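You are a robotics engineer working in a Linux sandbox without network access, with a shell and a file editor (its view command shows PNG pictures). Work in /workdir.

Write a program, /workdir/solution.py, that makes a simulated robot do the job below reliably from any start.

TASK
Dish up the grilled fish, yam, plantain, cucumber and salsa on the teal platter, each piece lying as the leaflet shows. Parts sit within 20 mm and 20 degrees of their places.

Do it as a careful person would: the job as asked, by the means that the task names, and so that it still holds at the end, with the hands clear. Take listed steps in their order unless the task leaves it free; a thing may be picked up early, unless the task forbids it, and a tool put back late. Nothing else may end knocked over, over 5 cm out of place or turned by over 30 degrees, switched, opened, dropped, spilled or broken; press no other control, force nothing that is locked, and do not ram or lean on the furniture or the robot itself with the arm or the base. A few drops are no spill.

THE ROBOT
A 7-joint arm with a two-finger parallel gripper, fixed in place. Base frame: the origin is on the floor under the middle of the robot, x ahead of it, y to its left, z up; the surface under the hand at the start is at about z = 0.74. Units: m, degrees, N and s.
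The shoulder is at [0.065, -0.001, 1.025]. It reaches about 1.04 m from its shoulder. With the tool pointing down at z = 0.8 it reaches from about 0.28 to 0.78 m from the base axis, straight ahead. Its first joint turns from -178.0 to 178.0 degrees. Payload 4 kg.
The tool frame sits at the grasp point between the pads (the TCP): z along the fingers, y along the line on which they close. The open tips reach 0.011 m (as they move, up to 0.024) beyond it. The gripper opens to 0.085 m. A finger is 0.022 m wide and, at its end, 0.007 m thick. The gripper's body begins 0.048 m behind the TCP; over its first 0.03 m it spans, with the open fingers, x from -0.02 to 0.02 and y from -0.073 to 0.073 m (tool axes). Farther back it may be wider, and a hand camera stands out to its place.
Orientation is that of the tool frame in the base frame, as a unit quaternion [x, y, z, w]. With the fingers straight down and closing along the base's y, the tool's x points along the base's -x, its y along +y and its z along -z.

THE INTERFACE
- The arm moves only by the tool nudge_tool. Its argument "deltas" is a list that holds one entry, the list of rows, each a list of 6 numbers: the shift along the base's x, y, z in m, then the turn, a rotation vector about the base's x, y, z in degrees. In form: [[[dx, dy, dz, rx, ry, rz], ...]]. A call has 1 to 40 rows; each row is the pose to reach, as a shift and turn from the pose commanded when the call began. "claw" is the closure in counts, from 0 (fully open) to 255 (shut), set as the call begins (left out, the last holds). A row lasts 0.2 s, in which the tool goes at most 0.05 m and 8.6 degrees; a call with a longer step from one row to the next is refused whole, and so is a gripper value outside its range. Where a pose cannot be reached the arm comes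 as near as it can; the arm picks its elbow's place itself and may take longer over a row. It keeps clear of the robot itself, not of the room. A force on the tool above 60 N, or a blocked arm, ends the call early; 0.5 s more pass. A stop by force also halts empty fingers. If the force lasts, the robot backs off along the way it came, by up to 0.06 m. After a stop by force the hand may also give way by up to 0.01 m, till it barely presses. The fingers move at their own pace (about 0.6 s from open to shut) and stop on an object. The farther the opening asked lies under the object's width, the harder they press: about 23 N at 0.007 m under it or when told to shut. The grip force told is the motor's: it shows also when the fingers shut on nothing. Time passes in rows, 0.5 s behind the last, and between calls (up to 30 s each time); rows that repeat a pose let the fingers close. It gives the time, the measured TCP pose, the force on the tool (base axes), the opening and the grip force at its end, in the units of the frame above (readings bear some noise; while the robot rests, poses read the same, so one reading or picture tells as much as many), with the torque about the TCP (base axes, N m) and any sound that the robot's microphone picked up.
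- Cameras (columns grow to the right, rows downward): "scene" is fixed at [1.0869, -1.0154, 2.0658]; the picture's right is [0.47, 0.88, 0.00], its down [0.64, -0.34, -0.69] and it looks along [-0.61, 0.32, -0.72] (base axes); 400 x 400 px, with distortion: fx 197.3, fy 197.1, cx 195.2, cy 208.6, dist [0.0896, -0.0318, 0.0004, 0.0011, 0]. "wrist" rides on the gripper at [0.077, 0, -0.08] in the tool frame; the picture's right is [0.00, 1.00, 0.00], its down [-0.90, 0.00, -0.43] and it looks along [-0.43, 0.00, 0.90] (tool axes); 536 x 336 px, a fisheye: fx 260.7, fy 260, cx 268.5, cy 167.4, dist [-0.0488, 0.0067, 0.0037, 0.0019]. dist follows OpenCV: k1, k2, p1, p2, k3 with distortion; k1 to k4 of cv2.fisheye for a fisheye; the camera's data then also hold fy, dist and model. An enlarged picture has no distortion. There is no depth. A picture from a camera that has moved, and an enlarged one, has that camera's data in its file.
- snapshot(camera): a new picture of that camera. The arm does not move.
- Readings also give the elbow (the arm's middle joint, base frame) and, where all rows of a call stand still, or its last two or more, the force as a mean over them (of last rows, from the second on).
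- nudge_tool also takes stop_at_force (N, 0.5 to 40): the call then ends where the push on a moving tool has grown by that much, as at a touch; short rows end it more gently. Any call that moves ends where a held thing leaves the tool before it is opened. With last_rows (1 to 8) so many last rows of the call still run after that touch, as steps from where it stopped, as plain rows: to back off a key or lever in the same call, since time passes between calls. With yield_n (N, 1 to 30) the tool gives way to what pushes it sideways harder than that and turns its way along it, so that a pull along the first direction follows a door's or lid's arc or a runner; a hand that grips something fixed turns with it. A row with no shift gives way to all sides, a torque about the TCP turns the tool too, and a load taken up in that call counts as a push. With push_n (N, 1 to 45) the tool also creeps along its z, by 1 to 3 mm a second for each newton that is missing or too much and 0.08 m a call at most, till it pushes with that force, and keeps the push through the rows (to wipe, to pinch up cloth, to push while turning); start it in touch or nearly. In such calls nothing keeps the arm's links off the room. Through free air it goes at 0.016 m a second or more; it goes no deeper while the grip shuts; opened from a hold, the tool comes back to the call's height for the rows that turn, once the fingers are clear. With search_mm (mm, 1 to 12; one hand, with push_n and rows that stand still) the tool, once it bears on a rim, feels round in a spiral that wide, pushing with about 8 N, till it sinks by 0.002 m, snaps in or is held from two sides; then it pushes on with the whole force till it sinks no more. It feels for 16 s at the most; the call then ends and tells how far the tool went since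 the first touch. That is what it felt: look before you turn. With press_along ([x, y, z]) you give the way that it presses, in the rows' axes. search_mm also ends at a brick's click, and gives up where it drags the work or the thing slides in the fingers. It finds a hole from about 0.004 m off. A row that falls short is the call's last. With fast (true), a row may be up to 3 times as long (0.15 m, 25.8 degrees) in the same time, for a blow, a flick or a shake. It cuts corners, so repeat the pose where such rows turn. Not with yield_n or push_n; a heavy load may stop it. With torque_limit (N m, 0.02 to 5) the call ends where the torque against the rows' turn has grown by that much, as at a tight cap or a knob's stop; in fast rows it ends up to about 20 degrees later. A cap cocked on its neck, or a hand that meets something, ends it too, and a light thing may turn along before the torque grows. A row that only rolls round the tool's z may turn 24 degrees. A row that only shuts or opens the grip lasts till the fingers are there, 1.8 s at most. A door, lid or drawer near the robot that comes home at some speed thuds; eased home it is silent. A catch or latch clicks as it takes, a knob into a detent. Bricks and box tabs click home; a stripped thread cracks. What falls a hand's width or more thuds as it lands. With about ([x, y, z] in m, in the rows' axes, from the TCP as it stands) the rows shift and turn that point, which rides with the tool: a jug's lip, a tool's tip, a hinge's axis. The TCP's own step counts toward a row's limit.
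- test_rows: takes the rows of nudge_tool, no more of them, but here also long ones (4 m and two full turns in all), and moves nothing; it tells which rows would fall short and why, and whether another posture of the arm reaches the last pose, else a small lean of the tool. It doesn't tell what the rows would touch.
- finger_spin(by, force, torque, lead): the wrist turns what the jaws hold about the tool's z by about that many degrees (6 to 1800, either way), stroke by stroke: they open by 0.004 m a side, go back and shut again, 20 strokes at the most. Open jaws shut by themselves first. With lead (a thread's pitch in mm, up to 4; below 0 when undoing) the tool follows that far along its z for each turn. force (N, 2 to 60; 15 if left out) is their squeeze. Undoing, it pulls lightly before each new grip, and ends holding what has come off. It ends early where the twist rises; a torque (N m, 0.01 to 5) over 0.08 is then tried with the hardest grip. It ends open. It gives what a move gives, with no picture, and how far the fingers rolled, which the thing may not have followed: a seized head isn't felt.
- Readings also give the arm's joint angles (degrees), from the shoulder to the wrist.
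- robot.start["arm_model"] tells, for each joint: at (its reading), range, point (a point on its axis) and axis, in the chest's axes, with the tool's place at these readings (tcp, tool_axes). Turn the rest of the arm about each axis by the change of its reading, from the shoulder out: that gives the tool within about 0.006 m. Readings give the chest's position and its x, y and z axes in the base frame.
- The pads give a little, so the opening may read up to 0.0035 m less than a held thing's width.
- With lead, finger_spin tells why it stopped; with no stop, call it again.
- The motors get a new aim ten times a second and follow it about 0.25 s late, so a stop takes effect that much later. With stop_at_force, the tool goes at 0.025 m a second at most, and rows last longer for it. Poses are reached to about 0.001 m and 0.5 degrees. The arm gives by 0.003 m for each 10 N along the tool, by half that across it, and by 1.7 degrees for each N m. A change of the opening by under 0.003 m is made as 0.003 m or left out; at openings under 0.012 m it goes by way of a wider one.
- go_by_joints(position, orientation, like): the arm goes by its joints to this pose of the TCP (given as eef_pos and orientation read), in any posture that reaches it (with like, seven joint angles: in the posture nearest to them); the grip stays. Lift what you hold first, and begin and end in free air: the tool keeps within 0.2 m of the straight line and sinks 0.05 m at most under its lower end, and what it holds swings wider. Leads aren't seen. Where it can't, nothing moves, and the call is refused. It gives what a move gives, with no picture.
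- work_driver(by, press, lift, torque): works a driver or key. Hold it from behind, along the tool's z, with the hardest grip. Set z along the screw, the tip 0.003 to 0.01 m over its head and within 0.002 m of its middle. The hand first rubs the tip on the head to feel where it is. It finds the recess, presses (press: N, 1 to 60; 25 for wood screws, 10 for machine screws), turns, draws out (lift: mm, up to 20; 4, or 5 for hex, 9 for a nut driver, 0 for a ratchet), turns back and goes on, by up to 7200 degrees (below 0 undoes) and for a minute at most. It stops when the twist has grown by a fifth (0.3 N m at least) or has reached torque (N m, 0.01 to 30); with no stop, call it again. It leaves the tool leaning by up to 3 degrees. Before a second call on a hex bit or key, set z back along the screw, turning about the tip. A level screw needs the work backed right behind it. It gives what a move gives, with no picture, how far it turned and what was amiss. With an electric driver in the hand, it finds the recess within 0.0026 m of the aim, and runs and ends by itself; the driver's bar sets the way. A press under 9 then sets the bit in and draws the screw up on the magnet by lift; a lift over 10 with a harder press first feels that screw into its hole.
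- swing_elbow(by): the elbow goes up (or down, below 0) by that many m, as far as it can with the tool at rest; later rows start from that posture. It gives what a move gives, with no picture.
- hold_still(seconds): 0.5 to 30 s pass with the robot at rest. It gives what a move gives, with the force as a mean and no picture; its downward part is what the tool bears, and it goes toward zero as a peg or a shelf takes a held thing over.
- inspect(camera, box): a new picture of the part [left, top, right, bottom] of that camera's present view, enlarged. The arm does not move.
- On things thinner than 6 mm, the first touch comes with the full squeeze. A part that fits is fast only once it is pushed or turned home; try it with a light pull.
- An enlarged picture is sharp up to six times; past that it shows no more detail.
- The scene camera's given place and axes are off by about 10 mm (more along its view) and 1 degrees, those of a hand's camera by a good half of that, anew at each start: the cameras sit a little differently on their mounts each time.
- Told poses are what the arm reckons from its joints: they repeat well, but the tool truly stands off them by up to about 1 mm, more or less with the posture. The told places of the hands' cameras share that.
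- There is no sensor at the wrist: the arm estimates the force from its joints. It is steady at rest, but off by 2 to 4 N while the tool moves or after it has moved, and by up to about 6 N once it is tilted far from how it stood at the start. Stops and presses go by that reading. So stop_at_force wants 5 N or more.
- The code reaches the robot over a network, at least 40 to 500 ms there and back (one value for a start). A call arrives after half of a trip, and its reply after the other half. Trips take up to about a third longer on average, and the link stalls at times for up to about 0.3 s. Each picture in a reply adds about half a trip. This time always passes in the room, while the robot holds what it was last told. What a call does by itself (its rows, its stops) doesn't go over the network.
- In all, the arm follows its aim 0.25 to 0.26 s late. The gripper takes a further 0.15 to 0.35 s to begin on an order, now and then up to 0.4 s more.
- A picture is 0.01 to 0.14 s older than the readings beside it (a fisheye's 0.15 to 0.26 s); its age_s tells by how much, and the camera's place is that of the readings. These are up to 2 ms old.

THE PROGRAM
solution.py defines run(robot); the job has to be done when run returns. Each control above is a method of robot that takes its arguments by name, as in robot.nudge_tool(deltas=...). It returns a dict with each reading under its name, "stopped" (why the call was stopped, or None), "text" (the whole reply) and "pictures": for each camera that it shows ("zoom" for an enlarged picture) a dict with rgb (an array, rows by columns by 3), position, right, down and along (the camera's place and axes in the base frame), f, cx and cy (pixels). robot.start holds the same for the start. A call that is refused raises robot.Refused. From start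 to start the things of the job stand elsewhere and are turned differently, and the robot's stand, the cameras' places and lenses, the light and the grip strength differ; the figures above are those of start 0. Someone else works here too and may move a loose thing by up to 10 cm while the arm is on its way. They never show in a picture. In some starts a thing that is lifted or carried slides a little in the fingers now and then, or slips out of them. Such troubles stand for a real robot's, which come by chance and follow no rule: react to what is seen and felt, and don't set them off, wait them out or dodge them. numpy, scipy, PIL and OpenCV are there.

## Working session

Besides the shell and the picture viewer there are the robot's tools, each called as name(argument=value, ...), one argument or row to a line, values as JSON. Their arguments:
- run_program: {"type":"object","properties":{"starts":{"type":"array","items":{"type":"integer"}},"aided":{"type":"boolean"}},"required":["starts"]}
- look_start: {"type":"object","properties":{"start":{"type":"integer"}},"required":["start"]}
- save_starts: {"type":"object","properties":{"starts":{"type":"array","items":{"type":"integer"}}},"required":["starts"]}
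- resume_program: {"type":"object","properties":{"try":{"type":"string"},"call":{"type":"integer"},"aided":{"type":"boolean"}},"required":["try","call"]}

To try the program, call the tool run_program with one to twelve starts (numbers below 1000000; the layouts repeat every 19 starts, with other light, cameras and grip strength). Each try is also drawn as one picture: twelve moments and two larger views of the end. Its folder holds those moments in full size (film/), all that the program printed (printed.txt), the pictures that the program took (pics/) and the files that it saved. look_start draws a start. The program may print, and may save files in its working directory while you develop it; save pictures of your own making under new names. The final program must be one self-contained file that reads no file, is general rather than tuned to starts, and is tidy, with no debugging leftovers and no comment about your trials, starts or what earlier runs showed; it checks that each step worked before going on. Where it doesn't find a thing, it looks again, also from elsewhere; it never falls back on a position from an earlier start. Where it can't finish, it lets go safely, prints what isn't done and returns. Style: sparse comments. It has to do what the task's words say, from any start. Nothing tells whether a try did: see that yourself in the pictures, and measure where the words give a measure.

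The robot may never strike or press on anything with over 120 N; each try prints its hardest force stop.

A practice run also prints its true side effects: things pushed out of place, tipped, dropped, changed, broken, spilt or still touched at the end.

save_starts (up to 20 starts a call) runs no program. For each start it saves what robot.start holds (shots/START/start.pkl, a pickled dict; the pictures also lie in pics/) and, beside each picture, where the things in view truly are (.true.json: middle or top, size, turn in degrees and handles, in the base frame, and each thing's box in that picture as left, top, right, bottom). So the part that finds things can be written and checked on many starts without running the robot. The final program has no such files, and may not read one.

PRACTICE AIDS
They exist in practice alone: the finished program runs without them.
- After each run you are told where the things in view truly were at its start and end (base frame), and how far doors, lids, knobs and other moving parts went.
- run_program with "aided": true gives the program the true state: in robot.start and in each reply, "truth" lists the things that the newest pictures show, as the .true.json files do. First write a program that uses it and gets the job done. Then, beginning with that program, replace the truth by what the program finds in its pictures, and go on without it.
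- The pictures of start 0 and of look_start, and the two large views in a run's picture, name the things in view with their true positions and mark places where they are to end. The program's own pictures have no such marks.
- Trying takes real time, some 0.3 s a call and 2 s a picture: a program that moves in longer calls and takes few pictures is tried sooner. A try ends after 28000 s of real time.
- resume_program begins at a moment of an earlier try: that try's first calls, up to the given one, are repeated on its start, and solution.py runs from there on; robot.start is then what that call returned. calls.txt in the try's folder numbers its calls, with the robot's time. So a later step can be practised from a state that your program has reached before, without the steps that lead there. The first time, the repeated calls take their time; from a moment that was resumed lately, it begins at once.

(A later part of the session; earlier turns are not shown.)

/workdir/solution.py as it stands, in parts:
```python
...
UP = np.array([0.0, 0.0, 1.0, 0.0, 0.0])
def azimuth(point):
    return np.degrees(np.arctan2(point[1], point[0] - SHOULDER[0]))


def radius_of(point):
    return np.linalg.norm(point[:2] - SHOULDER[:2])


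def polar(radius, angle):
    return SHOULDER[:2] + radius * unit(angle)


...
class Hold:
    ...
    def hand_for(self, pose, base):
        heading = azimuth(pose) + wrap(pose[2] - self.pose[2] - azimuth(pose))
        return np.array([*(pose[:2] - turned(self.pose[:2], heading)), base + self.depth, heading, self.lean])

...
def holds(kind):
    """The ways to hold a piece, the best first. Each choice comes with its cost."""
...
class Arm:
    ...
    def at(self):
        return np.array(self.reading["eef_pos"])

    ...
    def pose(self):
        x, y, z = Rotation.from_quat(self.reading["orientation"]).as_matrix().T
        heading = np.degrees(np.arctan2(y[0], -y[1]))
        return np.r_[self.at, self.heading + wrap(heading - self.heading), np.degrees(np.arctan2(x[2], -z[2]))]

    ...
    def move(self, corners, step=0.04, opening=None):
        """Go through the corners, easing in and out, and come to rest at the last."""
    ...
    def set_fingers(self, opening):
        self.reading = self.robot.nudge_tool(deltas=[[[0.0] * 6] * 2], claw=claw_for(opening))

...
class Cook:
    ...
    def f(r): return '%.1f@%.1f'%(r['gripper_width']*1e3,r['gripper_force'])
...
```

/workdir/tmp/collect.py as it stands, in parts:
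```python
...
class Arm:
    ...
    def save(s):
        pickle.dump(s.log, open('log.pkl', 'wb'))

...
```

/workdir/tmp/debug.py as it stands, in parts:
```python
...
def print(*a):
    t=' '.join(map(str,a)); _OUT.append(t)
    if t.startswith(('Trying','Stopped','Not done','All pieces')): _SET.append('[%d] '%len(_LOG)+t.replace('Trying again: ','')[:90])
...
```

```bash
cd /workdir; cat > tmp/held.sh <<'E'
for d in "$@"; do echo -n "$d: "; awk '/^TAKE/{k=substr($3,1,1)} /^ held/{printf "%s%.1f@%s", k, substr($2,2)*1000, substr($3,2)} /^ letgo/{printf "/%s ", substr($2,2)} END{print ""}' $d/dbg.txt; done
E
sh tmp/held.sh runs/015_start0 runs/015_start3 runs/015_start18
```

```text
runs/015_start0: f54.4@4.4/4.3 f54.4@4.9/4.9 s56.5@18.0/17.5 c33.2@3.2/4.1 c33.2@3.3/3.4 p28.8@9.2/8.9 p28.8@8.9/8.8 p28.8@8.8/9.0 p28.8@8.4/8.8 p28.8@8.1/8.9 y46.4@11.0/11.1 y46.8@10.5/10.9 y46.4@10.9/10.7 y46.8@10.3/10.6 
runs/015_start3: f54.1@4.9/5.3 f54.4@5.9/5.9 s56.8@20.3/20.8 c33.3@4.3/4.6 c33.3@3.5/3.6 p28.9@10.0/9.6 p28.9@10.6/10.2 p28.9@10.3/10.3 p28.9@10.3/10.4 p47.3@9.2/10.1 p28.9@10.3/9.8 y46.9@13.7/14.1 y46.9@13.5/13.3 y46.2@13.0/13.2 y46.9@13.6/13.6 
runs/015_start18: f54.1@5.1/5.6 f50.0@2.3/1.9 f43.9@14.6f46.2@3.3/3.0 s57.1@17.4/17.1 c31.6@18.2/17.7 c32.6@5.3/5.3 p28.9@17.5/16.9 p28.9@17.3/16.9 p28.9@16.8/17.0 p28.9@16.5/16.5 p51.7@13.5/14.0 p28.9@17.1/17.0 y46.2@21.6/21.1 y46.9@20.7/20.6 y46.9@21.0/20.8 y46.2@21.8/21.1 
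```

```bash
cd /workdir; grep -A3 'TAKE.*cucumber' runs/015_start18/dbg.txt | cut -c1-170; cat src/[a-z]_*.py > solution.py; cat >> solution.py <<'E'

def run(robot):
    arm=Arm(robot)
    def st(o):
        t=arm.reading['time']; arm.set_fingers(o/1000); r=arm.reading
        return '%.1f>%.1f@%.1f(%.1f)'%(o,arm.opening*1e3,r['gripper_force'],r['time']-t)
    h=holds('cucumber')[0].hand_for(np.array([.704,-.019,30.]),.744)
    arm.move([np.r_[h[:2],1.0,h[3:]],h+.03*UP],opening=.053); arm.move([h],.01)
    for start in (53,38):
        for ask in (33.3,32.6,32,31.3,30.6,29.6):
            out=[]
            for rep in range(4):
                st(start); out.append(st(ask))
            print(start,*out)
    print(arm.reading['text'])
E
```

```text
TAKE t=458 cucumber [0.7474 0.0257 0.    ] cost 0.6 hold [0. 0. 0.] 0 0.0 hand [ 0.7474  0.0257  0.7716 -0.      0.    ] open 0.0540
 lower True [-0.1574  0.7623  0.3148] False
 held w0.0316 F18.2
 lower True [0.3322 0.0477 0.3148] False
--
TAKE t=492 cucumber [ 0.7047 -0.0193  0.    ] cost 0.8 hold [0. 0. 0.] 0 0.0 hand [ 0.7047 -0.0193  0.7716 20.      0.    ] open 0.0540
 lower True [-0.1077  0.5619 -0.0852] False
 held w0.0326 F5.3
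 lower True [0.3173 0.5426 0.7148] False
```

resume_program(
  try="015_start18",
  call=1,
)

```text
start 18: the program ran to its end; ended at 160 s after 98 calls; force stops 0; side effects: dish cucumber1 is still touched; picture: runs/020_start18/film.png
truly, at the start (base frame, m): teal platter middle [0.492, 0.334, 0.749], turned -131.0 degrees; grilled fish middle [0.816, 0.172, 0.755], turned -44.0 degrees; grilled fish middle [0.76, 0.114, 0.755], turned -44.0 degrees; yam slice middle [0.403, 0.746, 0.749], turned -148.0 degrees; yam slice middle [0.429, 0.588, 0.753], turned -89.0 degrees; yam slice middle [0.283, 0.611, 0.753], turned -45.0 degrees; yam slice middle [0.219, 0.68, 0.749], turned 70.0 degrees; plantain slice middle [0.219, 0.571, 0.752], turned 45.0 degrees; plantain slice middle [0.288, 0.508, 0.752], turned 107.0 degrees; plantain slice middle [0.229, 0.372, 0.748], turned 144.0 degrees; plantain slice middle [0.186, 0.507, 0.752], turned -45.0 degrees; plantain slice middle [0.274, 0.425, 0.752], turned 8.0 degrees; salsa pot middle [0.645, 0.098, 0.765], turned 81.0 degrees; white tray middle [0.289, 0.553, 0.746], turned -45.0 degrees
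truly, at the end (base frame, m): teal platter middle [0.492, 0.334, 0.749], turned -131.0 degrees; grilled fish middle [0.816, 0.172, 0.755], turned -44.0 degrees; grilled fish middle [0.76, 0.114, 0.755], turned -44.0 degrees; cucumber slice middle [0.747, 0.026, 0.752], turned -44.0 degrees; cucumber slice middle [0.704, -0.018, 0.752], turned -44.0 degrees; salsa pot middle [0.645, 0.098, 0.765], turned 81.0 degrees; red tray middle [0.744, 0.095, 0.746], turned -44.0 degrees; orange napkin middle [1.053, 0.24, 0.759], its own corners [[1.072, 0.309, 0.758], [1.181, 0.246, 0.761], [1.123, 0.141, 0.741], [0.924, 0.26, 0.741]], 38% lying open
53 33.3>33.7@0.3(1.5) 33.3>34.0@0.7(1.7) 33.3>34.0@0.2(1.4) 33.3>34.0@0.2(1.5)
53 32.6>33.3@3.6(1.5) 32.6>33.3@3.8(1.4) 32.6>33.3@3.6(1.5) 32.6>33.3@3.1(1.5)
53 32.0>33.3@5.1(2.3) 32.0>33.3@4.1(1.5) 32.0>33.3@3.3(1.4) 32.0>33.3@3.6(1.4)
53 31.3>32.6@6.7(1.7) 31.3>33.3@5.1(1.5) 31.3>32.6@6.4(1.4) 31.3>33.3@5.0(1.5)
53 30.6>32.3@11.0(1.5) 30.6>32.3@9.6(1.4) 30.6>32.3@9.8(1.7) 30.6>32.3@10.4(1.7)
53 29.6>32.3@12.2(2.1) 29.6>32.3@11.6(2.2) 29.6>32.3@12.7(2.0) 29.6>32.3@12.0(2.2)
38 33.3>33.7@0.2(1.4) 33.3>34.0@0.9(1.5) 33.3>34.0@0.1(1.3) 33.3>34.0@0.1(1.4)
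38 32.6>33.3@3.6(1.3) 32.6>33.3@3.5(1.5) 32.6>33.3@3.4(1.4) 32.6>33.3@4.2(1.3)
38 32.0>31.6@29.3(1.3) 32.0>34.3@0.2(2.1) 32.0>40.8@2.5(2.0) 32.0>34.3@0.0(2.1)
38 31.3>33.3@3.9(2.3) 31.3>33.3@5.3(1.3) 31.3>32.6@6.8(1.4) 31.3>33.3@5.3(1.5)
38 30.6>32.3@10.0(1.7) 30.6>32.6@8.3(1.9) 30.6>32.3@9.6(1.2) 30.6>32.6@8.6(1.8)
38 29.6>32.3@13.8(1.3) 29.6>32.3@12.2(1.9) 29.6>32.3@12.3(2.4) 29.6>32.3@13.6(1.4)
time: 159.8
eef_pos: [0.7035, -0.0189, 0.7729]
orientation: [0.967, 0.255, 0.0, -0.001]
ft_force: [0.9, 0.7, 0.3]
mean force: [0.81, 0.68, 0.38]
ft_torque: [-0.33, 0.37, -0.07]
gripper_width: 0.0323
gripper_force: 13.6
joint angles: [12.5, 63.7, 35.8, 58.5, -34.8, 67.2, 50.0]
elbow: [0.4311, 0.075, 1.2081]
joints allow a turn about the tool's z of: [240.0, -160.0]
chest position: [-0.0001, -0.0001, 1.0248]
chest axes: [[1.0, 0.0, 0.0], [0.0, 1.0, 0.0], [0.0, 0.0, 1.0]]
```

```bash
cd /workdir; cat src/[a-z]_*.py > solution.py; cat >> solution.py <<'E'

def run(robot):
    arm=Arm(robot)
    def st(o):
        t=arm.reading['time']; arm.set_fingers(o/1000); r=arm.reading
        return arm.opening*1e3,r['gripper_force'],r['time']-t
    def series(pose,lean,start,plan):
        h=[h for h in holds('fish') if h.lean==lean][0].hand_for(np.array(pose),.744)
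        arm.move([np.r_[arm.at[:2],max(arm.at[2],.83),arm.pose[3:]],h+.05*UP],opening=.066); arm.move([h],.01)
        for ask,n in plan:
            R=[];O=[]
            for rep in range(n):
                R.append(st(ask)); O.append(st(start))
                if R[-1][1]<0.4 and ask<54.6: break
            R=np.array(R); O=np.array(O); m=np.median(R,0); odd=[i for i in range(len(R)) if abs(R[i,0]-m[0])>.8 or abs(R[i,1]-m[1])>1.6 or abs(O[i,0]-start)>1]
            print(start,ask,len(R),'med',m.round(1),'F',R[:,1].min(),R[:,1].max(),'T',np.percentile(R[:,2],[0,50,90,100]).round(1),*[(i,R[i].round(1).tolist(),O[i].round(1).tolist()) for i in odd])
            if R[-1][1]<0.4 and ask<54.6: break
    series([.760,.114,-44],0,66,[(55.5,10),(55,20),(54.5,60),(54.2,20),(53.8,20),(53.5,10),(53.2,10),(52.8,10),(52.5,10)])
    series([.816,.172,-44],24,60,[(55.5,10),(55,20),(54.5,60),(54.2,20),(53.8,20),(53.5,10),(53.2,10),(52.8,10),(52.5,10)])
E
```

```text
(no output)
```

resume_program(
  try="015_start18",
  call=1,
)

```text
start 18: the program ran to its end; ended at 197 s after 129 calls; force stops 0; side effects: dish fish0 broken; dish fish1 broken; picture: runs/021_start18/film.png
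truly, at the start (base frame, m): teal platter middle [0.492, 0.334, 0.749], turned -131.0 degrees; grilled fish middle [0.816, 0.172, 0.755], turned -44.0 degrees; grilled fish middle [0.76, 0.114, 0.755], turned -44.0 degrees; yam slice middle [0.403, 0.746, 0.749], turned -148.0 degrees; yam slice middle [0.429, 0.588, 0.753], turned -89.0 degrees; yam slice middle [0.283, 0.611, 0.753], turned -45.0 degrees; yam slice middle [0.219, 0.68, 0.749], turned 70.0 degrees; plantain slice middle [0.219, 0.571, 0.752], turned 45.0 degrees; plantain slice middle [0.288, 0.508, 0.752], turned 107.0 degrees; plantain slice middle [0.229, 0.372, 0.748], turned 144.0 degrees; plantain slice middle [0.186, 0.507, 0.752], turned -45.0 degrees; plantain slice middle [0.274, 0.425, 0.752], turned 8.0 degrees; salsa pot middle [0.645, 0.098, 0.765], turned 81.0 degrees; white tray middle [0.289, 0.553, 0.746], turned -45.0 degrees
truly, at the end (base frame, m): teal platter middle [0.492, 0.334, 0.749], turned -131.0 degrees; grilled fish middle [0.817, 0.17, 0.755], turned -44.0 degrees; grilled fish middle [0.76, 0.113, 0.755], turned -43.0 degrees; cucumber slice middle [0.747, 0.026, 0.752], turned -44.0 degrees; cucumber slice middle [0.704, -0.019, 0.752], turned -44.0 degrees; salsa pot middle [0.645, 0.098, 0.765], turned 81.0 degrees; red tray middle [0.744, 0.095, 0.746], turned -44.0 degrees; orange napkin middle [1.053, 0.24, 0.759], its own corners [[1.072, 0.309, 0.758], [1.181, 0.246, 0.761], [1.123, 0.141, 0.741], [0.924, 0.26, 0.741]], 38% lying open; fish platter leaflet middle [0.713, 0.565, 0.873], turned -44.0 degrees
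66 55.5 10 med [56.1  1.2  1.5] F 0.3 3.6 T [1.4 1.5 1.5 1.7] (7, [54.7, 3.6, 1.7], [66.3, 0.1, 1.4])
66 55 20 med [55.1  0.   1.5] F 0.0 0.1 T [1.3 1.5 1.5 2. ]
66 54.5 1 med [54.1  0.1  1.5] F 0.1 0.1 T [1.5 1.5 1.5 1.5]
60 55.5 10 med [54.7  3.   1.4] F 0.9 3.9 T [1.  1.4 1.7 1.8] (0, [55.8, 1.8, 1.8], [59.5, 0.1, 1.5]) (2, [56.1, 0.9, 1.1], [59.5, 0.0, 1.3]) (4, [56.1, 1.6, 1.6], [59.5, 0.1, 1.4]) (7, [56.1, 1.1, 1.0], [59.5, 0.1, 1.5])
60 55 20 med [55.1  0.1  1.4] F 0.0 3.5 T [1.2 1.4 1.7 2.1] (0, [55.1, 2.2, 1.4], [59.8, 0.0, 1.3]) (1, [54.7, 3.4, 1.7], [60.5, 0.1, 1.4]) (2, [54.7, 3.5, 1.7], [59.5, 0.0, 1.5]) (3, [55.1, 2.7, 1.4], [59.8, 0.0, 1.5]) (4, [54.7, 3.1, 1.3], [59.2, 0.1, 1.4]) (5, [55.1, 2.5, 1.3], [59.8, 0.0, 1.2])
60 54.5 1 med [54.4  0.1  1.3] F 0.1 0.1 T [1.3 1.3 1.3 1.3]
```

```bash
cd /workdir; cat > tmp/exp_head.py <<'E'

def setup(robot,name='grilled fish',kind='fish',which=0):
    arm=Arm(robot)
    T=sorted({tuple(t['centre']):t for t in robot.start['truth'] if t['name']==name}.values(),key=lambda t:radius_of(np.array(t['centre'])))
    pose=np.r_[T[which]['centre'][:2],T[which]['yaw']]
    h=[h for h in holds(kind) if h.lean==6*(1+3*which)][0].hand_for(pose,.744)
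    arm.move([np.r_[arm.at[:2],1.1,arm.pose[3:]],np.r_[polar(.5,azimuth(h)),1.1,h[3:]],h+.1*UP,h+.04*UP],opening=.068); arm.move([h],.01)
    def st(o):
        t=arm.reading['time']; arm.set_fingers(o/1000); r=arm.reading
        return round(arm.opening*1e3,1),r['gripper_force'],round(r['time']-t,1)
    return arm,st,h
E
cat src/[a-z]_*.py tmp/exp_head.py > solution.py; cat >> solution.py <<'E'

def run(robot):
    import pickle
    arm,st,h=setup(robot); D={}
    print([st(o) for o in (46,60,43,60,43,60,47,60)])
    for start in (60,53):
        for ask in (48,47.3,46.6,46,45,44):
            R=[]
            for rep in range(25): R.append(st(ask)+st(start))
            D[start,ask]=R
    pickle.dump(D,open('D.pkl','wb'))
E
```

```text
(no output)
```

run_program(
  starts=[18,0],
  aided=true,
)

```text
start 18: the program ran to its end; ended at 891 s after 611 calls; force stops 0; side effects: dish fish1 broken; picture: runs/022_start18/film.png
truly, at the start (base frame, m): teal platter middle [0.492, 0.334, 0.749], turned -131.0 degrees; grilled fish middle [0.816, 0.172, 0.755], turned -44.0 degrees; grilled fish middle [0.76, 0.114, 0.755], turned -44.0 degrees; yam slice middle [0.403, 0.746, 0.749], turned -148.0 degrees; yam slice middle [0.429, 0.588, 0.753], turned -89.0 degrees; yam slice middle [0.283, 0.611, 0.753], turned -45.0 degrees; yam slice middle [0.219, 0.68, 0.749], turned 70.0 degrees; plantain slice middle [0.219, 0.571, 0.752], turned 45.0 degrees; plantain slice middle [0.288, 0.508, 0.752], turned 107.0 degrees; plantain slice middle [0.229, 0.372, 0.748], turned 144.0 degrees; plantain slice middle [0.186, 0.507, 0.752], turned -45.0 degrees; plantain slice middle [0.274, 0.425, 0.752], turned 8.0 degrees; salsa pot middle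 [0.645, 0.098, 0.765], turned 81.0 degrees; white tray middle [0.289, 0.553, 0.746], turned -45.0 degrees
truly, at the end (base frame, m): teal platter middle [0.492, 0.334, 0.749], turned -131.0 degrees; grilled fish middle [0.816, 0.172, 0.755], turned -44.0 degrees; grilled fish middle [0.743, 0.131, 0.755], turned -37.0 degrees; cucumber slice middle [0.747, 0.026, 0.752], turned -44.0 degrees; cucumber slice middle [0.704, -0.019, 0.752], turned -44.0 degrees; salsa pot middle [0.645, 0.098, 0.765], turned 81.0 degrees; red tray middle [0.744, 0.095, 0.746], turned -44.0 degrees; orange napkin middle [1.053, 0.24, 0.759], its own corners [[1.072, 0.309, 0.758], [1.181, 0.246, 0.761], [1.123, 0.141, 0.741], [0.924, 0.26, 0.741]], 38% lying open; fish platter leaflet middle [0.713, 0.565, 0.873], turned -44.0 degrees
[(45.9, 1.9, 1.5), (59.8, 0.3, 1.5), (45.2, 9.9, 2.3), (60.5, 0.1, 1.5), (44.5, 0.0, 2.3), (59.5, 0.0, 1.5), (47.6, 0.0, 1.3), (59.5, 0.0, 1.4)]

start 0: the program ran to its end; ended at 836 s after 611 calls; force stops 0; side effects: dish fish1 broken; picture: runs/022_start0/film.png
truly, at the start (base frame, m): teal platter middle [0.437, 0.373, 0.749], turned -46.0 degrees; grilled fish middle [0.754, 0.236, 0.755], turned -45.0 degrees; grilled fish middle [0.697, 0.179, 0.755], turned -45.0 degrees; yam slice middle [0.287, 0.7, 0.753], turned 42.0 degrees; yam slice middle [0.351, 0.663, 0.753], turned -137.0 degrees; yam slice middle [0.315, 0.865, 0.749], turned -11.0 degrees; plantain slice middle [0.148, 0.642, 0.752], turned 45.0 degrees; plantain slice middle [0.192, 0.598, 0.752], turned 45.0 degrees; plantain slice middle [0.236, 0.554, 0.752], turned 45.0 degrees; plantain slice middle [0.091, 0.573, 0.752], turned -101.0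 degrees; plantain slice middle [0.172, 0.521, 0.752], turned -45.0 degrees; cucumber slice middle [0.638, 0.048, 0.752], turned -45.0 degrees; salsa pot middle [0.576, 0.109, 0.765], turned -104.0 degrees; white tray middle [0.218, 0.624, 0.746], turned -45.0 degrees
truly, at the end (base frame, m): teal platter middle [0.437, 0.373, 0.749], turned -46.0 degrees; grilled fish middle [0.754, 0.236, 0.755], turned -45.0 degrees; grilled fish middle [0.7, 0.177, 0.755], turned -45.0 degrees; cucumber slice middle [0.672, 0.1, 0.752], turned 140.0 degrees; cucumber slice middle [0.638, 0.048, 0.752], turned -45.0 degrees; salsa pot middle [0.576, 0.109, 0.765], turned -104.0 degrees; red tray middle [0.68, 0.161, 0.746], turned -45.0 degrees; orange napkin middle [0.983, 0.31, 0.759], its own corners [[1.001, 0.379, 0.758], [1.11, 0.317, 0.761], [1.053, 0.212, 0.741], [0.854, 0.33, 0.741]], 38% lying open; fish platter leaflet middle [0.691, 0.586, 0.873], turned -38.0 degrees
[(49.1, 11.2, 1.9), (60.1, 0.0, 1.2), (47.3, 11.5, 1.8), (59.6, 0.0, 1.4), (47.3, 11.5, 1.9), (59.6, 0.0, 1.3), (48.7, 4.6, 1.4), (60.5, 0.2, 1.4)]
```

```bash
cd /workdir; cat > tmp/h.py <<'E'
import pickle,sys,numpy as np
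from collections import Counter
for f in sys.argv[1:]:
    print(f)
    for k,R in pickle.load(open(f+'/D.pkl','rb')).items():
        R=np.array(R); g={}
        for r in R: g.setdefault(r[0],[]).append(r)
        print(k,' '.join('%.1fx%d@%.1f-%.1f'%(w,len(v),min(r[1] for r in v),max(r[1] for r in v)) for w,v in sorted(g.items())),'| T',np.percentile(R[:,2],[0,50,100]),'open',R[:,3].min(),R[:,3].max())
E
python tmp/h.py runs/022_start18 runs/022_start0
```

```text
runs/022_start18
(60, 48) 47.6x25@0.0-0.2 | T [1.3 1.4 1.5] open 59.5 59.5
(60, 47.3) 47.3x17@0.0-0.1 47.6x8@0.0-0.1 | T [1.2 1.5 1.8] open 59.2 59.5
(60, 46.6) 46.2x25@0.0-0.2 | T [1.3 1.5 1.5] open 59.2 60.5
(60, 46) 46.2x25@0.0-0.2 | T [1.3 1.5 1.9] open 60.5 60.5
(60, 45) 45.2x25@0.0-0.2 | T [1.4 1.5 1.5] open 60.5 60.5
(60, 44) 44.5x25@0.0-0.2 | T [1.3 1.5 1.7] open 60.5 60.5
(53, 48) 48.3x25@0.0-0.2 | T [1.2 1.4 1.5] open 53.0 53.0
(53, 47.3) 47.3x25@0.0-0.2 | T [1.2 1.4 1.5] open 53.0 53.0
(53, 46.6) 45.9x13@0.0-0.2 46.2x12@0.0-0.1 | T [1.2 1.5 1.5] open 53.0 53.0
(53, 46) 45.9x25@0.0-0.1 | T [1.3 1.4 1.9] open 53.0 53.0
(53, 45) 45.2x25@0.0-0.2 | T [1.2 1.5 1.9] open 53.0 53.0
(53, 44) 43.9x25@0.0-0.1 | T [1.3 1.4 1.5] open 53.0 53.0
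runs/022_start0
(60, 48) 48.7x5@1.8-3.8 49.1x14@1.9-3.9 49.6x5@2.4-3.1 57.5x1@0.0-0.0 | T [1.2 1.4 2.3] open 59.6 60.5
(60, 47.3) 46.4x1@0.1-0.1 48.1x14@1.8-3.0 48.3x5@2.2-4.4 48.7x5@2.6-3.5 | T [1.2 1.4 2.3] open 59.6 60.5
(60, 46.6) 43.7x1@14.5-14.5 46.8x10@0.2-1.3 47.3x7@0.1-1.0 47.7x3@2.8-4.0 48.1x3@2.3-2.9 48.7x1@0.2-0.2 | T [1.2 1.4 2.1] open 59.6 60.5
(60, 46) 46.4x10@0.6-1.6 46.8x13@0.0-1.2 48.3x1@0.1-0.1 49.6x1@0.0-0.0 | T [1.2 1.4 1.9] open 59.6 60.5
(60, 45) 45.1x2@0.9-1.2 45.6x17@0.1-1.7 46.0x1@0.4-0.4 47.7x3@0.0-0.1 48.3x1@0.2-0.2 50.4x1@2.8-2.8 | T [1.2 1.4 2. ] open 59.6 60.5
(60, 44) 44.7x25@1.8-2.7 | T [1.2 1.4 1.6] open 59.6 59.6
(53, 48) 47.7x25@0.0-0.2 | T [1.1 1.3 1.6] open 52.7 52.7
(53, 47.3) 46.8x25@0.0-0.1 | T [1.1 1.3 1.5] open 52.7 52.7
(53, 46.6) 46.8x25@0.0-0.1 | T [1.1 1.3 1.4] open 52.7 52.7
(53, 46) 46.0x2@0.0-0.2 46.4x23@0.0-0.5 | T [1.2 1.3 1.6] open 52.7 53.1
(53, 45) 45.1x11@1.1-1.6 45.6x14@0.3-1.5 | T [1.1 1.4 1.6] open 52.5 53.1
(53, 44) 44.7x25@1.7-2.8 | T [1.2 1.4 1.6] open 52.7 52.7
```

```bash
cd /workdir; python - <<'E'
import pickle
D=pickle.load(open('runs/022_start0/D.pkl','rb'))
for k in [(60,48),(60,47.3),(60,46.6),(60,46),(60,45),(53,45)]:
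    print(k,' '.join('%.1f@%.1f%s%s'%(r[0],r[1],'(%.1f)'%r[2] if r[2]>1.55 else '','[o%.1f]'%r[5] if r[5]>1.55 else '') for r in D[k]))
E
```

```text
(60, 48) 49.1@3.1 49.6@2.6 48.7@3.8(1.6) 49.1@2.9 49.1@3.8(2.2) 49.6@2.4 49.1@3.7(1.6) 49.6@3.1 49.1@3.9 49.6@2.8 48.7@3.7 49.1@2.8 49.6@2.9 57.5@0.0(2.3) 48.7@1.8 48.7@2.6 48.7@2.1 49.1@2.6 49.1@2.4 49.1@1.9 49.1@2.5 49.1@1.9 49.1@2.2 49.1@2.1 49.1@2.4
(60, 47.3) 48.7@2.8 48.7@2.6 48.3@3.2 48.7@3.1 48.3@3.7 48.7@3.5 48.3@3.9 48.3@4.4 48.7@3.2 46.4@0.1(2.3) 48.3@2.2 48.1@1.9 48.1@2.5 48.1@2.4 48.1@2.6 48.1@2.3[o1.6] 48.1@2.2 48.1@2.3 48.1@2.6 48.1@1.8 48.1@2.0 48.1@2.1 48.1@1.9 48.1@3.0 48.1@1.9
(60, 46.6) 47.7@3.3(1.6) 48.1@2.9 48.1@2.6 47.7@4.0 47.7@2.8 48.1@2.3 43.7@14.5(2.1) 48.7@0.2(1.9) 47.3@0.2 46.8@0.9 47.3@1.0 46.8@1.2[o1.8] 46.8@0.6 47.3@0.6 46.8@1.2 47.3@0.1 46.8@1.1 46.8@0.2 47.3@0.3 46.8@1.0 47.3@0.3 46.8@0.8 46.8@1.0 47.3@0.9 46.8@1.3
(60, 46) 46.4@1.1 49.6@0.0(1.9) 46.4@1.5 48.3@0.1(1.9) 46.8@0.4 46.4@1.0 46.8@0.6 46.8@0.6 46.4@0.6 46.8@0.9 46.4@1.4 46.8@1.2 46.8@0.4 46.4@1.6 46.8@1.0 46.8@0.4 46.4@0.6[o1.6] 46.8@0.7 46.4@0.8 46.8@0.5 46.8@0.0 46.4@1.0 46.8@0.7 46.4@1.0 46.8@0.5
(60, 45) 50.4@2.8(2.0) 45.6@1.4 47.7@0.0(2.0) 45.6@1.1 48.3@0.2(2.0) 45.6@1.2 47.7@0.1(1.9) 46.0@0.4[o1.6] 45.6@1.1 45.6@0.3(1.6) 45.6@1.2 45.6@1.2 45.6@0.9 45.6@0.9 45.6@1.5 45.6@1.4(1.7) 45.1@1.2 45.6@0.9 45.1@0.9 45.6@0.8 45.6@1.7 45.6@0.8 45.6@1.7 47.7@0.1(1.9) 45.6@0.1
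(53, 45) 45.6@0.4 45.1@1.5 45.6@0.3 45.1@1.1 45.6@0.9 45.1@1.4 45.6@0.9 45.1@1.3 45.6@1.1 45.1@1.4 45.6@0.6 45.1@1.6 45.6@0.9 45.1@1.4 45.6@0.9 45.1@1.2 45.6@0.7 45.1@1.4 45.6@1.0 45.1@1.3 45.6@0.8 45.1@1.2(1.6) 45.6@0.9 45.6@1.5 45.6@0.9
```

```bash
cd /workdir; cat > tmp/exp_head.py <<'E'

class Rig:
    def __init__(s,robot,name='grilled fish',kind='fish',which=0,lean=0):
        s.robot=robot; s.arm=arm=Arm(robot); s.name=name; s.hold=[h for h in holds(kind) if h.lean==lean][0]
        T=sorted({tuple(t['centre']):t for t in robot.start['truth'] if t['name']==name}.values(),key=lambda t:radius_of(np.array(t['centre'])))
        s.pose=np.r_[T[which]['centre'][:2],T[which]['yaw']]; h=s.hold.hand_for(s.pose,.744)
        arm.move([np.r_[arm.at[:2],1.1,arm.pose[3:]],np.r_[polar(.5,azimuth(h)),1.1,h[3:]],h+.1*UP,h+.04*UP],opening=.068); arm.move([h],.01)
    def st(s,o):
        arm=s.arm; t=arm.reading['time']; arm.set_fingers(o/1000); r=arm.reading
        return round(arm.opening*1e3,1),r['gripper_force'],round(r['time']-t,1)
    def centre(s):
        T=[t for t in s.robot.snapshot(camera='wrist')['truth'] if t['name']==s.name]
        t=min(T,key=lambda t:np.linalg.norm(s.pose[:2]-t['centre'][:2]))
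        if np.linalg.norm(s.pose[:2]-t['centre'][:2])>.0025:
            s.pose=np.r_[t['centre'][:2],t['yaw']]; s.st(64); s.arm.move([s.hold.hand_for(s.pose,.744)],.01)
        s.arm.reading=s.robot.hold_still(seconds=.5)
E
cat src/[a-z]_*.py tmp/exp_head.py > solution.py; cat >> solution.py <<'E'

def run(robot):
    import pickle
    g=Rig(robot); D=[]; rng=np.random.default_rng(0)
    for o in (48,44,40,38,38): print(g.st(o),end=' '); g.st(60); g.centre()
    for i in range(420):
        if i%15==0: g.centre()
        start=rng.uniform(50,60); ask=rng.uniform(39,46.3)
        a=g.st(start); b=g.st(ask); c=None
        if b[2]>1.75 or i%10==0:
            r=robot.hold_still(seconds=1.5); g.arm.reading=r; c=(round(r['gripper_width']*1e3,1),r['gripper_force'])
        D.append((start,ask,a,b,c))
    pickle.dump(D,open('D.pkl','wb'))
E
```

```text
(no output)
```

run_program(
  starts=[18,0],
  aided=true,
)

```text
start 18: the program ran to its end; ended at 1408 s after 968 calls; force stops 0; side effects: dish fish1 broken; picture: runs/023_start18/film.png
truly, at the start (base frame, m): teal platter middle [0.492, 0.334, 0.749], turned -131.0 degrees; grilled fish middle [0.816, 0.172, 0.755], turned -44.0 degrees; grilled fish middle [0.76, 0.114, 0.755], turned -44.0 degrees; yam slice middle [0.403, 0.746, 0.749], turned -148.0 degrees; yam slice middle [0.429, 0.588, 0.753], turned -89.0 degrees; yam slice middle [0.283, 0.611, 0.753], turned -45.0 degrees; yam slice middle [0.219, 0.68, 0.749], turned 70.0 degrees; plantain slice middle [0.219, 0.571, 0.752], turned 45.0 degrees; plantain slice middle [0.288, 0.508, 0.752], turned 107.0 degrees; plantain slice middle [0.229, 0.372, 0.748], turned 144.0 degrees; plantain slice middle [0.186, 0.507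, 0.752], turned -45.0 degrees; plantain slice middle [0.274, 0.425, 0.752], turned 8.0 degrees; salsa pot middle [0.645, 0.098, 0.765], turned 81.0 degrees; white tray middle [0.289, 0.553, 0.746], turned -45.0 degrees
truly, at the end (base frame, m): teal platter middle [0.492, 0.334, 0.749], turned -131.0 degrees; grilled fish middle [0.816, 0.172, 0.755], turned -44.0 degrees; grilled fish middle [0.76, 0.113, 0.755], turned -43.0 degrees; cucumber slice middle [0.747, 0.026, 0.752], turned -44.0 degrees; cucumber slice middle [0.704, -0.019, 0.752], turned -44.0 degrees; salsa pot middle [0.645, 0.098, 0.765], turned 81.0 degrees; red tray middle [0.744, 0.095, 0.746], turned -44.0 degrees; orange napkin middle [1.053, 0.24, 0.759], its own corners [[1.072, 0.309, 0.758], [1.181, 0.246, 0.761], [1.123, 0.141, 0.741], [0.924, 0.26, 0.741]], 38% lying open; fish platter leaflet middle [0.713, 0.565, 0.873], turned -44.0 degrees
(49.0, 0.1, 2.5) (45.2, 3.8, 1.5) (42.8, 12.1, 2.3) (40.5, 11.7, 2.2) (40.5, 11.4, 2.2)

start 0: the program ran to its end; ended at 1444 s after 1019 calls; force stops 0; side effects: dish fish1 broken; picture: runs/023_start0/film.png
truly, at the start (base frame, m): teal platter middle [0.437, 0.373, 0.749], turned -46.0 degrees; grilled fish middle [0.754, 0.236, 0.755], turned -45.0 degrees; grilled fish middle [0.697, 0.179, 0.755], turned -45.0 degrees; yam slice middle [0.287, 0.7, 0.753], turned 42.0 degrees; yam slice middle [0.351, 0.663, 0.753], turned -137.0 degrees; yam slice middle [0.315, 0.865, 0.749], turned -11.0 degrees; plantain slice middle [0.148, 0.642, 0.752], turned 45.0 degrees; plantain slice middle [0.192, 0.598, 0.752], turned 45.0 degrees; plantain slice middle [0.236, 0.554, 0.752], turned 45.0 degrees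; plantain slice middle [0.091, 0.573, 0.752], turned -101.0 degrees; plantain slice middle [0.172, 0.521, 0.752], turned -45.0 degrees; cucumber slice middle [0.638, 0.048, 0.752], turned -45.0 degrees; salsa pot middle [0.576, 0.109, 0.765], turned -104.0 degrees; white tray middle [0.218, 0.624, 0.746], turned -45.0 degrees
truly, at the end (base frame, m): teal platter middle [0.437, 0.373, 0.749], turned -46.0 degrees; grilled fish middle [0.755, 0.236, 0.755], turned -45.0 degrees; grilled fish middle [0.688, 0.169, 0.755], turned -44.0 degrees; cucumber slice middle [0.672, 0.101, 0.752], turned 140.0 degrees; cucumber slice middle [0.638, 0.048, 0.752], turned -45.0 degrees; salsa pot middle [0.576, 0.109, 0.765], turned -104.0 degrees; red tray middle [0.681, 0.161, 0.746], turned -45.0 degrees; orange napkin middle [0.983, 0.31, 0.759], its own corners [[1.001, 0.379, 0.758], [1.11, 0.317, 0.761], [1.053, 0.212, 0.741], [0.854, 0.33, 0.741]], 38% lying open; fish platter leaflet middle [0.691, 0.586, 0.873], turned -38.0 degrees
(51.2, 9.7, 1.9) (47.7, 11.9, 1.9) (45.1, 12.0, 2.0) (43.3, 11.2, 1.8) (42.8, 11.6, 1.9)
```

```bash
cd /workdir; cat > tmp/h.py <<'E'
import pickle,sys,numpy as np,cv2
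from PIL import Image
rows=[]
for f in sys.argv[1:]:
    D=pickle.load(open(f+'/D.pkl','rb')); P=[]
    for name,fn,lo,hi in (('opening',lambda b:b[0],40,52),('force',lambda b:b[1],0,32),('T',lambda b:b[2],0.8,2.8)):
        im=np.full((400,480,3),255,np.uint8); X=lambda a:int(30+(a-38.5)/8*440); Y=lambda v:int(390-(np.clip(v,lo,hi)-lo)/(hi-lo)*380)
        for a in range(39,47): cv2.line(im,(X(a),0),(X(a),400),(225,)*3); cv2.putText(im,str(a),(X(a),398),0,.4,0)
        for v in np.linspace(lo,hi,5): cv2.line(im,(0,Y(v)),(480,Y(v)),(225,)*3); cv2.putText(im,'%.1f'%v,(0,Y(v)),0,.4,0)
        for s,a,o,b,c in D:
            cv2.circle(im,(X(a),Y(fn(b))),2,(220,0,0) if b[2]>1.75 else (0,0,200),-1)
            if c and name!='T' and abs(fn(c)-fn(b))>(hi-lo)/15: cv2.line(im,(X(a),Y(fn(b))),(X(a),Y(fn(c))),(0,160,0)); cv2.circle(im,(X(a),Y(fn(c))),3,(0,160,0))
        cv2.putText(im,f[-8:]+name,(200,15),0,.5,0); P.append(im)
    rows.append(np.hstack(P))
Image.fromarray(np.vstack(rows)).save('tmp/l.png')
E
python tmp/h.py runs/023_start18 runs/023_start0
```

```text
(no output)
```

View /workdir/tmp/l.png

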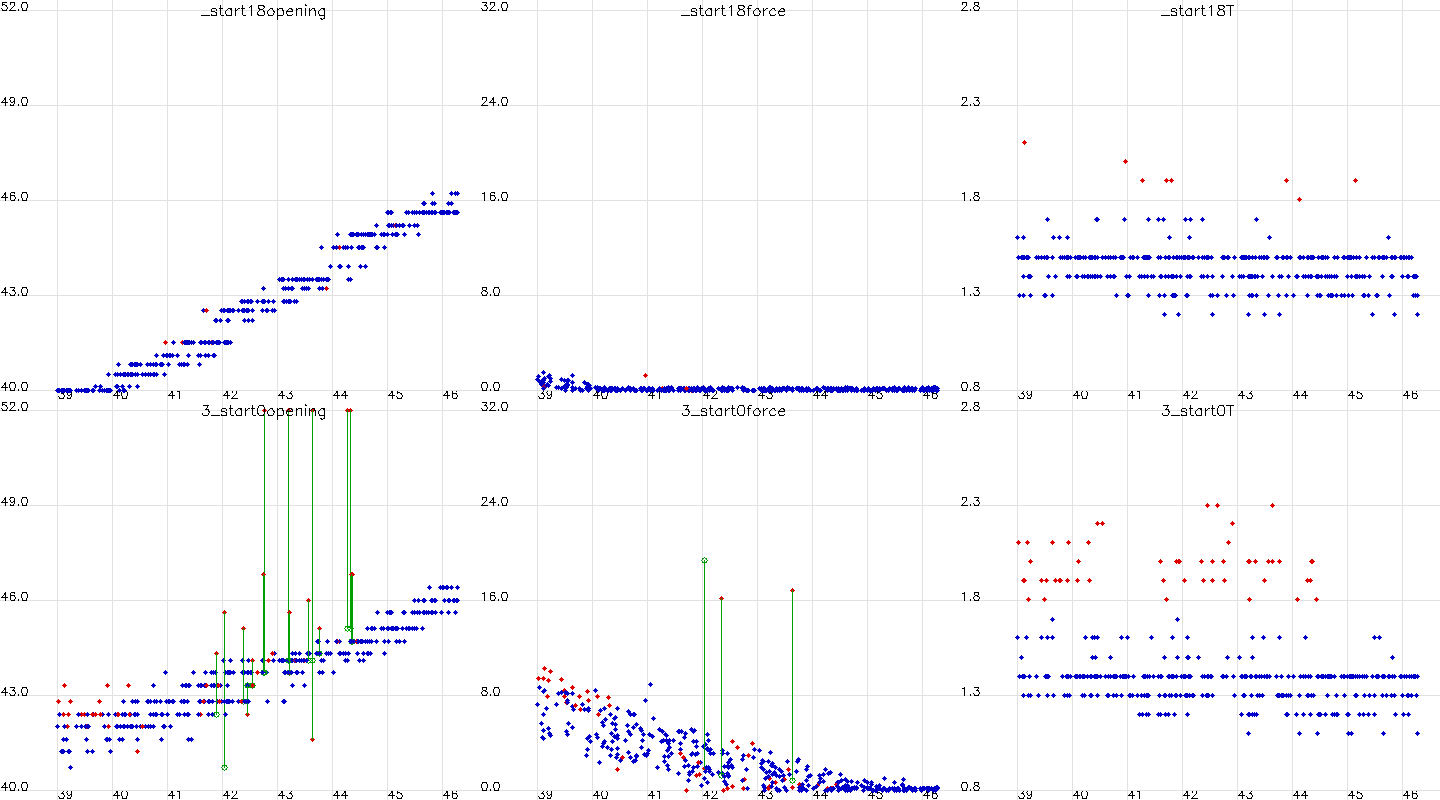

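```bash
cd /workdir; python - <<'E'
import pickle,numpy as np
D=pickle.load(open('runs/023_start0/D.pkl','rb'))
G=[]
for i,(s,a,o,b,c) in enumerate(D):
    if 41.3<a<44.8:
        g=b[2]>1.75; G.append((i,s,a,o[0],b[0],b[1],g))
        if g: print(i,'%.1f %.1f'%(s,a),o,b,c)
G=np.array(G)
for lo in range(5,19,2):
    m=(G[:,3]-G[:,2]>=lo)&(G[:,3]-G[:,2]<lo+2); print(lo,m.sum(),G[m,6].sum())
N=G[G[:,6]==0]; e=N[:,4]-N[:,2]
for lo in np.arange(-.5,2.6,.25):
    m=(e>=lo)&(e<lo+.25); print('err',lo,m.sum(),np.percentile(N[m,5],[0,10,50,100]).round(1) if m.any() else '')
E
```

```text
3 56.1 44.3 (56.1, 0.1, 1.4) (54.4, 0.1, 1.9) (45.1, 2.0)
16 51.4 44.3 (51.7, 0.1, 1.5) (54.0, 0.1, 1.9) (45.1, 0.9)
40 57.6 42.6 (57.5, 0.0, 1.4) (43.7, 3.6, 2.3) (44.1, 3.6)
42 54.1 44.4 (54.0, 0.1, 1.3) (46.8, 0.1, 2.0) (44.7, 1.3)
54 50.4 44.3 (50.8, 0.1, 1.2) (46.8, 0.1, 2.0) (44.7, 1.4)
76 50.8 43.8 (51.2, 0.0, 1.4) (45.1, 0.5, 2.0) (44.3, 0.8)
95 51.9 42.8 (52.1, 0.2, 1.3) (44.1, 2.9, 2.1) (43.7, 2.5)
104 55.0 44.4 (54.8, 0.2, 1.1) (44.7, 0.5, 1.8) (45.1, 0.3)
112 58.7 43.6 (58.4, 0.0, 1.3) (53.1, 0.2, 2.3) (44.1, 2.2)
117 50.9 43.2 (51.2, 0.0, 1.4) (43.7, 0.3, 1.8) (44.1, 2.2)
176 55.9 44.1 (56.5, 0.0, 1.4) (44.7, 0.4, 1.8) (44.7, 0.3)
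206 59.8 43.2 (59.6, 0.0, 1.4) (53.1, 0.1, 2.0) (44.1, 1.5)
212 55.8 42.9 (56.1, 0.0, 1.2) (44.3, 3.9, 2.2) (43.7, 2.5)
214 51.1 43.6 (50.8, 0.0, 1.4) (46.0, 1.7, 2.0) (44.1, 1.2)
215 54.1 43.5 (54.0, 0.1, 1.2) (44.1, 0.9, 1.9) (44.1, 1.0)
231 52.0 43.6 (51.7, 0.0, 1.2) (41.6, 16.8, 2.0) (44.1, 0.8)
240 53.6 43.2 (53.6, 0.1, 1.4) (45.6, 1.0, 2.0) (43.7, 2.1)
244 56.2 43.3 (56.7, 0.0, 1.3) (44.1, 0.6, 2.0) (44.3, 0.4)
255 56.0 42.8 (56.5, 0.1, 1.4) (52.5, 0.9, 1.9) (43.7, 1.1)
264 57.2 42.5 (57.5, 0.1, 1.4) (44.1, 4.1, 2.0) (43.3, 3.0)
268 54.3 42.7 (54.0, 0.0, 1.3) (46.8, 0.1, 2.0) (43.7, 1.3)
288 59.3 42.0 (59.6, 0.1, 1.2) (45.6, 1.8, 1.9) (40.7, 19.3)
297 57.6 42.5 (57.5, 0.1, 1.3) (43.3, 0.3, 1.9) (43.3, 1.0)
313 56.9 41.6 (56.7, 0.1, 1.3) (42.4, 3.1, 2.0) (42.4, 3.9)
318 55.3 42.4 (54.8, 0.1, 1.4) (45.1, 0.0, 1.9) (42.8, 1.7)
325 54.9 42.4 (54.4, 0.1, 1.3) (42.4, 0.1, 2.3) (43.3, 1.3)
329 52.9 41.9 (53.1, 0.0, 1.4) (43.3, 2.3, 2.0) (42.8, 1.6)
335 59.6 42.3 (59.6, 0.2, 1.4) (42.8, 16.1, 2.0) (42.8, 1.2)
364 55.2 41.9 (54.8, 0.0, 1.3) (44.3, 1.2, 2.0) (42.4, 1.3)
395 59.8 41.7 (60.1, 0.0, 1.2) (42.8, 2.7, 1.9) (42.4, 1.6)
397 57.2 41.7 (57.1, 0.0, 1.2) (43.3, 0.0, 1.8) (42.8, 0.8)
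414 59.1 41.9 (59.2, 0.0, 1.2) (42.8, 1.3, 2.0) (42.4, 2.0)
5 10 1.0
7 35 5.0
9 33 5.0
11 38 7.0
13 48 7.0
15 38 3.0
17 13 4.0
err -0.5 10 [0.  0.1 0.1 0.7]
err -0.25 8 [0.  0.  0.2 0.5]
err 0.0 23 [0.  0.  0.8 3.1]
err 0.25 28 [0.  0.  0.4 1.7]
err 0.5 21 [0.  0.  1.2 1.9]
err 0.75 28 [0.4 1.1 2.  3.2]
err 1.0 19 [1.3 1.5 2.1 4.9]
err 1.25 16 [1.9 2.2 3.1 5. ]
err 1.5 17 [1.9 2.4 3.4 4.9]
err 1.75 10 [3.  3.4 4.2 5.1]
err 2.0 3 [3.7 3.8 4.2 4.8]
err 2.25 0 
err 2.5 0 
```

```bash
cd /workdir; cat src/[a-z]_*.py tmp/exp_head.py > solution.py; cat >> solution.py <<'E'

def run(robot):
    import pickle
    g=Rig(robot); D=[]; rng=np.random.default_rng(0)
    for o in (48,44,40,36,32,30,30): b=g.st(o); print(b,end=' '); g.st(60); g.centre()
    Ws=[b[0]+b[1]/2.4]
    for i in range(400):
        if i%15==0: g.centre()
        W=np.median(Ws[-5:]); start=W+rng.uniform(4,14); ask=W-rng.uniform(0,6.5)
        a=g.st(start); b=g.st(ask); c=None
        if b[2]>1.75 or i%10==0:
            r=robot.hold_still(seconds=1.5); g.arm.reading=r; c=(round(r['gripper_width']*1e3,1),r['gripper_force'])
        elif b[1]>2 or W-ask>2: Ws.append(b[0]+b[1]/2.4)
        D.append((start,ask-W+46,a,(b[0]-W+46,*b[1:]),c and (c[0]-W+46,c[1])))
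        if i%50==0: print('W%.1f'%W,end=' ')
    pickle.dump(D,open('D.pkl','wb'))
E
```

```text
(no output)
```

run_program(
  starts=[18,1],
  aided=true,
)

```text
start 18: the program crashed; ended at 1360 s after 807 calls; force stops 0; side effects: dish fish1 broken; picture: runs/024_start18/film.png
truly, at the start (base frame, m): teal platter middle [0.492, 0.334, 0.749], turned -131.0 degrees; grilled fish middle [0.816, 0.172, 0.755], turned -44.0 degrees; grilled fish middle [0.76, 0.114, 0.755], turned -44.0 degrees; yam slice middle [0.403, 0.746, 0.749], turned -148.0 degrees; yam slice middle [0.429, 0.588, 0.753], turned -89.0 degrees; yam slice middle [0.283, 0.611, 0.753], turned -45.0 degrees; yam slice middle [0.219, 0.68, 0.749], turned 70.0 degrees; plantain slice middle [0.219, 0.571, 0.752], turned 45.0 degrees; plantain slice middle [0.288, 0.508, 0.752], turned 107.0 degrees; plantain slice middle [0.229, 0.372, 0.748], turned 144.0 degrees; plantain slice middle [0.186, 0.507, 0.752], turned -45.0 degrees; plantain slice middle [0.274, 0.425, 0.752], turned 8.0 degrees; salsa pot middle [0.645, 0.098, 0.765], turned 81.0 degrees; white tray middle [0.289, 0.553, 0.746], turned -45.0 degrees
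truly, at the end (base frame, m): teal platter middle [0.492, 0.334, 0.749], turned -131.0 degrees; grilled fish middle [0.815, 0.171, 0.755], turned -44.0 degrees; grilled fish middle [0.787, 0.097, 0.755], turned -36.0 degrees; cucumber slice middle [0.746, 0.025, 0.752], turned -44.0 degrees; cucumber slice middle [0.704, -0.02, 0.752], turned -44.0 degrees; salsa pot middle [0.644, 0.097, 0.765], turned 81.0 degrees; red tray middle [0.743, 0.094, 0.746], turned -44.0 degrees; orange napkin middle [1.053, 0.24, 0.759], its own corners [[1.072, 0.309, 0.758], [1.181, 0.246, 0.761], [1.123, 0.141, 0.741], [0.924, 0.26, 0.741]], 38% lying open
(49.6, 10.0, 2.1) (45.9, 9.2, 2.2) (41.5, 16.2, 1.4) (38.8, 10.1, 2.4) (35.7, 20.6, 2.3) (33.7, 18.0, 2.3) (33.7, 17.4, 2.0) W41.0 W29.5 W28.5 W28.7 W29.0 W29.8 Traceback (most recent call last):
  File "<frozen runpy>", line 203, in _run_module_as_main
  File "<frozen runpy>", line 88, in _run_code
  File "solution.py", line 1223, in run
    if i%15==0: g.centre()
                ~~~~~~~~^^
  File "solution.py", line 1214, in centre
    s.pose=np.r_[t['centre'][:2],t['yaw']]; s.st(64); s.arm.move([s.hold.hand_for(s.pose,.744)],.01)
                                                      ~~~~~~~~~~^^^^^^^^^^^^^^^^^^^^^^^^^^^^^^^^^^^^
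  File "solution.py", line 882, in move
    raise Setback(f"the arm stopped short ({self.reading['stopped']})")
<run_path>.Setback: the arm stopped short (None)

start 1: the program ran to its end; ended at 1688 s after 994 calls; force stops 0; side effects: dish fish1 broken; dish fish1 is still touched; picture: runs/024_start1/film.png
truly, at the start (base frame, m): teal platter middle [0.43, 0.302, 0.749], turned -37.0 degrees; grilled fish middle [0.719, 0.13, 0.755], turned -45.0 degrees; grilled fish middle [0.662, 0.073, 0.755], turned -45.0 degrees; yam slice middle [0.221, 0.583, 0.753], turned -82.0 degrees; yam slice middle [0.398, 0.651, 0.749], turned -119.0 degrees; yam slice middle [0.121, 0.676, 0.749], turned -125.0 degrees; yam slice middle [0.261, 0.507, 0.753], turned -31.0 degrees; plantain slice middle [0.113, 0.536, 0.752], turned 45.0 degrees; plantain slice middle [0.17, 0.498, 0.752], turned -42.0 degrees; plantain slice middle [0.201, 0.448, 0.752], turned 45.0 degrees; plantain slice middle [0.077, 0.46, 0.752], turned -125.0 degrees; plantain slice middle [0.136, 0.415, 0.752], turned -45.0 degrees; cucumber slice middle [0.646, -0.014, 0.752], turned -45.0 degrees; cucumber slice middle [0.615, -0.061, 0.752], turned 97.0 degrees; salsa pot middle [0.537, -0.009, 0.765], turned -22.0 degrees; fish platter leaflet middle [0.676, 0.461, 0.873], turned -46.0 degrees
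truly, at the end (base frame, m): teal platter middle [0.43, 0.302, 0.749], turned -37.0 degrees; grilled fish middle [0.719, 0.13, 0.755], turned -45.0 degrees; grilled fish middle [0.639, 0.085, 0.755], turned -56.0 degrees; cucumber slice middle [0.647, -0.014, 0.752], turned -45.0 degrees; cucumber slice middle [0.615, -0.06, 0.752], turned 97.0 degrees; salsa pot middle [0.537, -0.009, 0.765], turned -22.0 degrees; red tray middle [0.645, 0.056, 0.746], turned -45.0 degrees; orange napkin middle [0.947, 0.204, 0.759], its own corners [[0.966, 0.273, 0.758], [1.075, 0.211, 0.761], [1.017, 0.105, 0.741], [0.818, 0.224, 0.741]], 38% lying open; fish platter leaflet middle [0.676, 0.461, 0.873], turned -46.0 degrees
(48.1, 1.1, 1.9) (47.7, 11.0, 1.6) (43.5, 13.6, 1.7) (40.5, 14.8, 1.7) (36.9, 17.4, 1.9) (35.2, 18.1, 1.6) (34.8, 19.0, 2.2) W42.7 W34.8 W32.6 W31.4 W29.5 W28.4 W28.7 W28.6
```

```bash
cd /workdir; python tmp/h.py runs/024_start18 runs/024_start1
```

```text
Traceback (most recent call last):
  File "/workdir/tmp/h.py", line 5, in <module>
    D=pickle.load(open(f+'/D.pkl','rb')); P=[]
                  ~~~~^^^^^^^^^^^^^^^^^
FileNotFoundError: [Errno 2] No such file or directory: 'runs/024_start18/D.pkl'
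```

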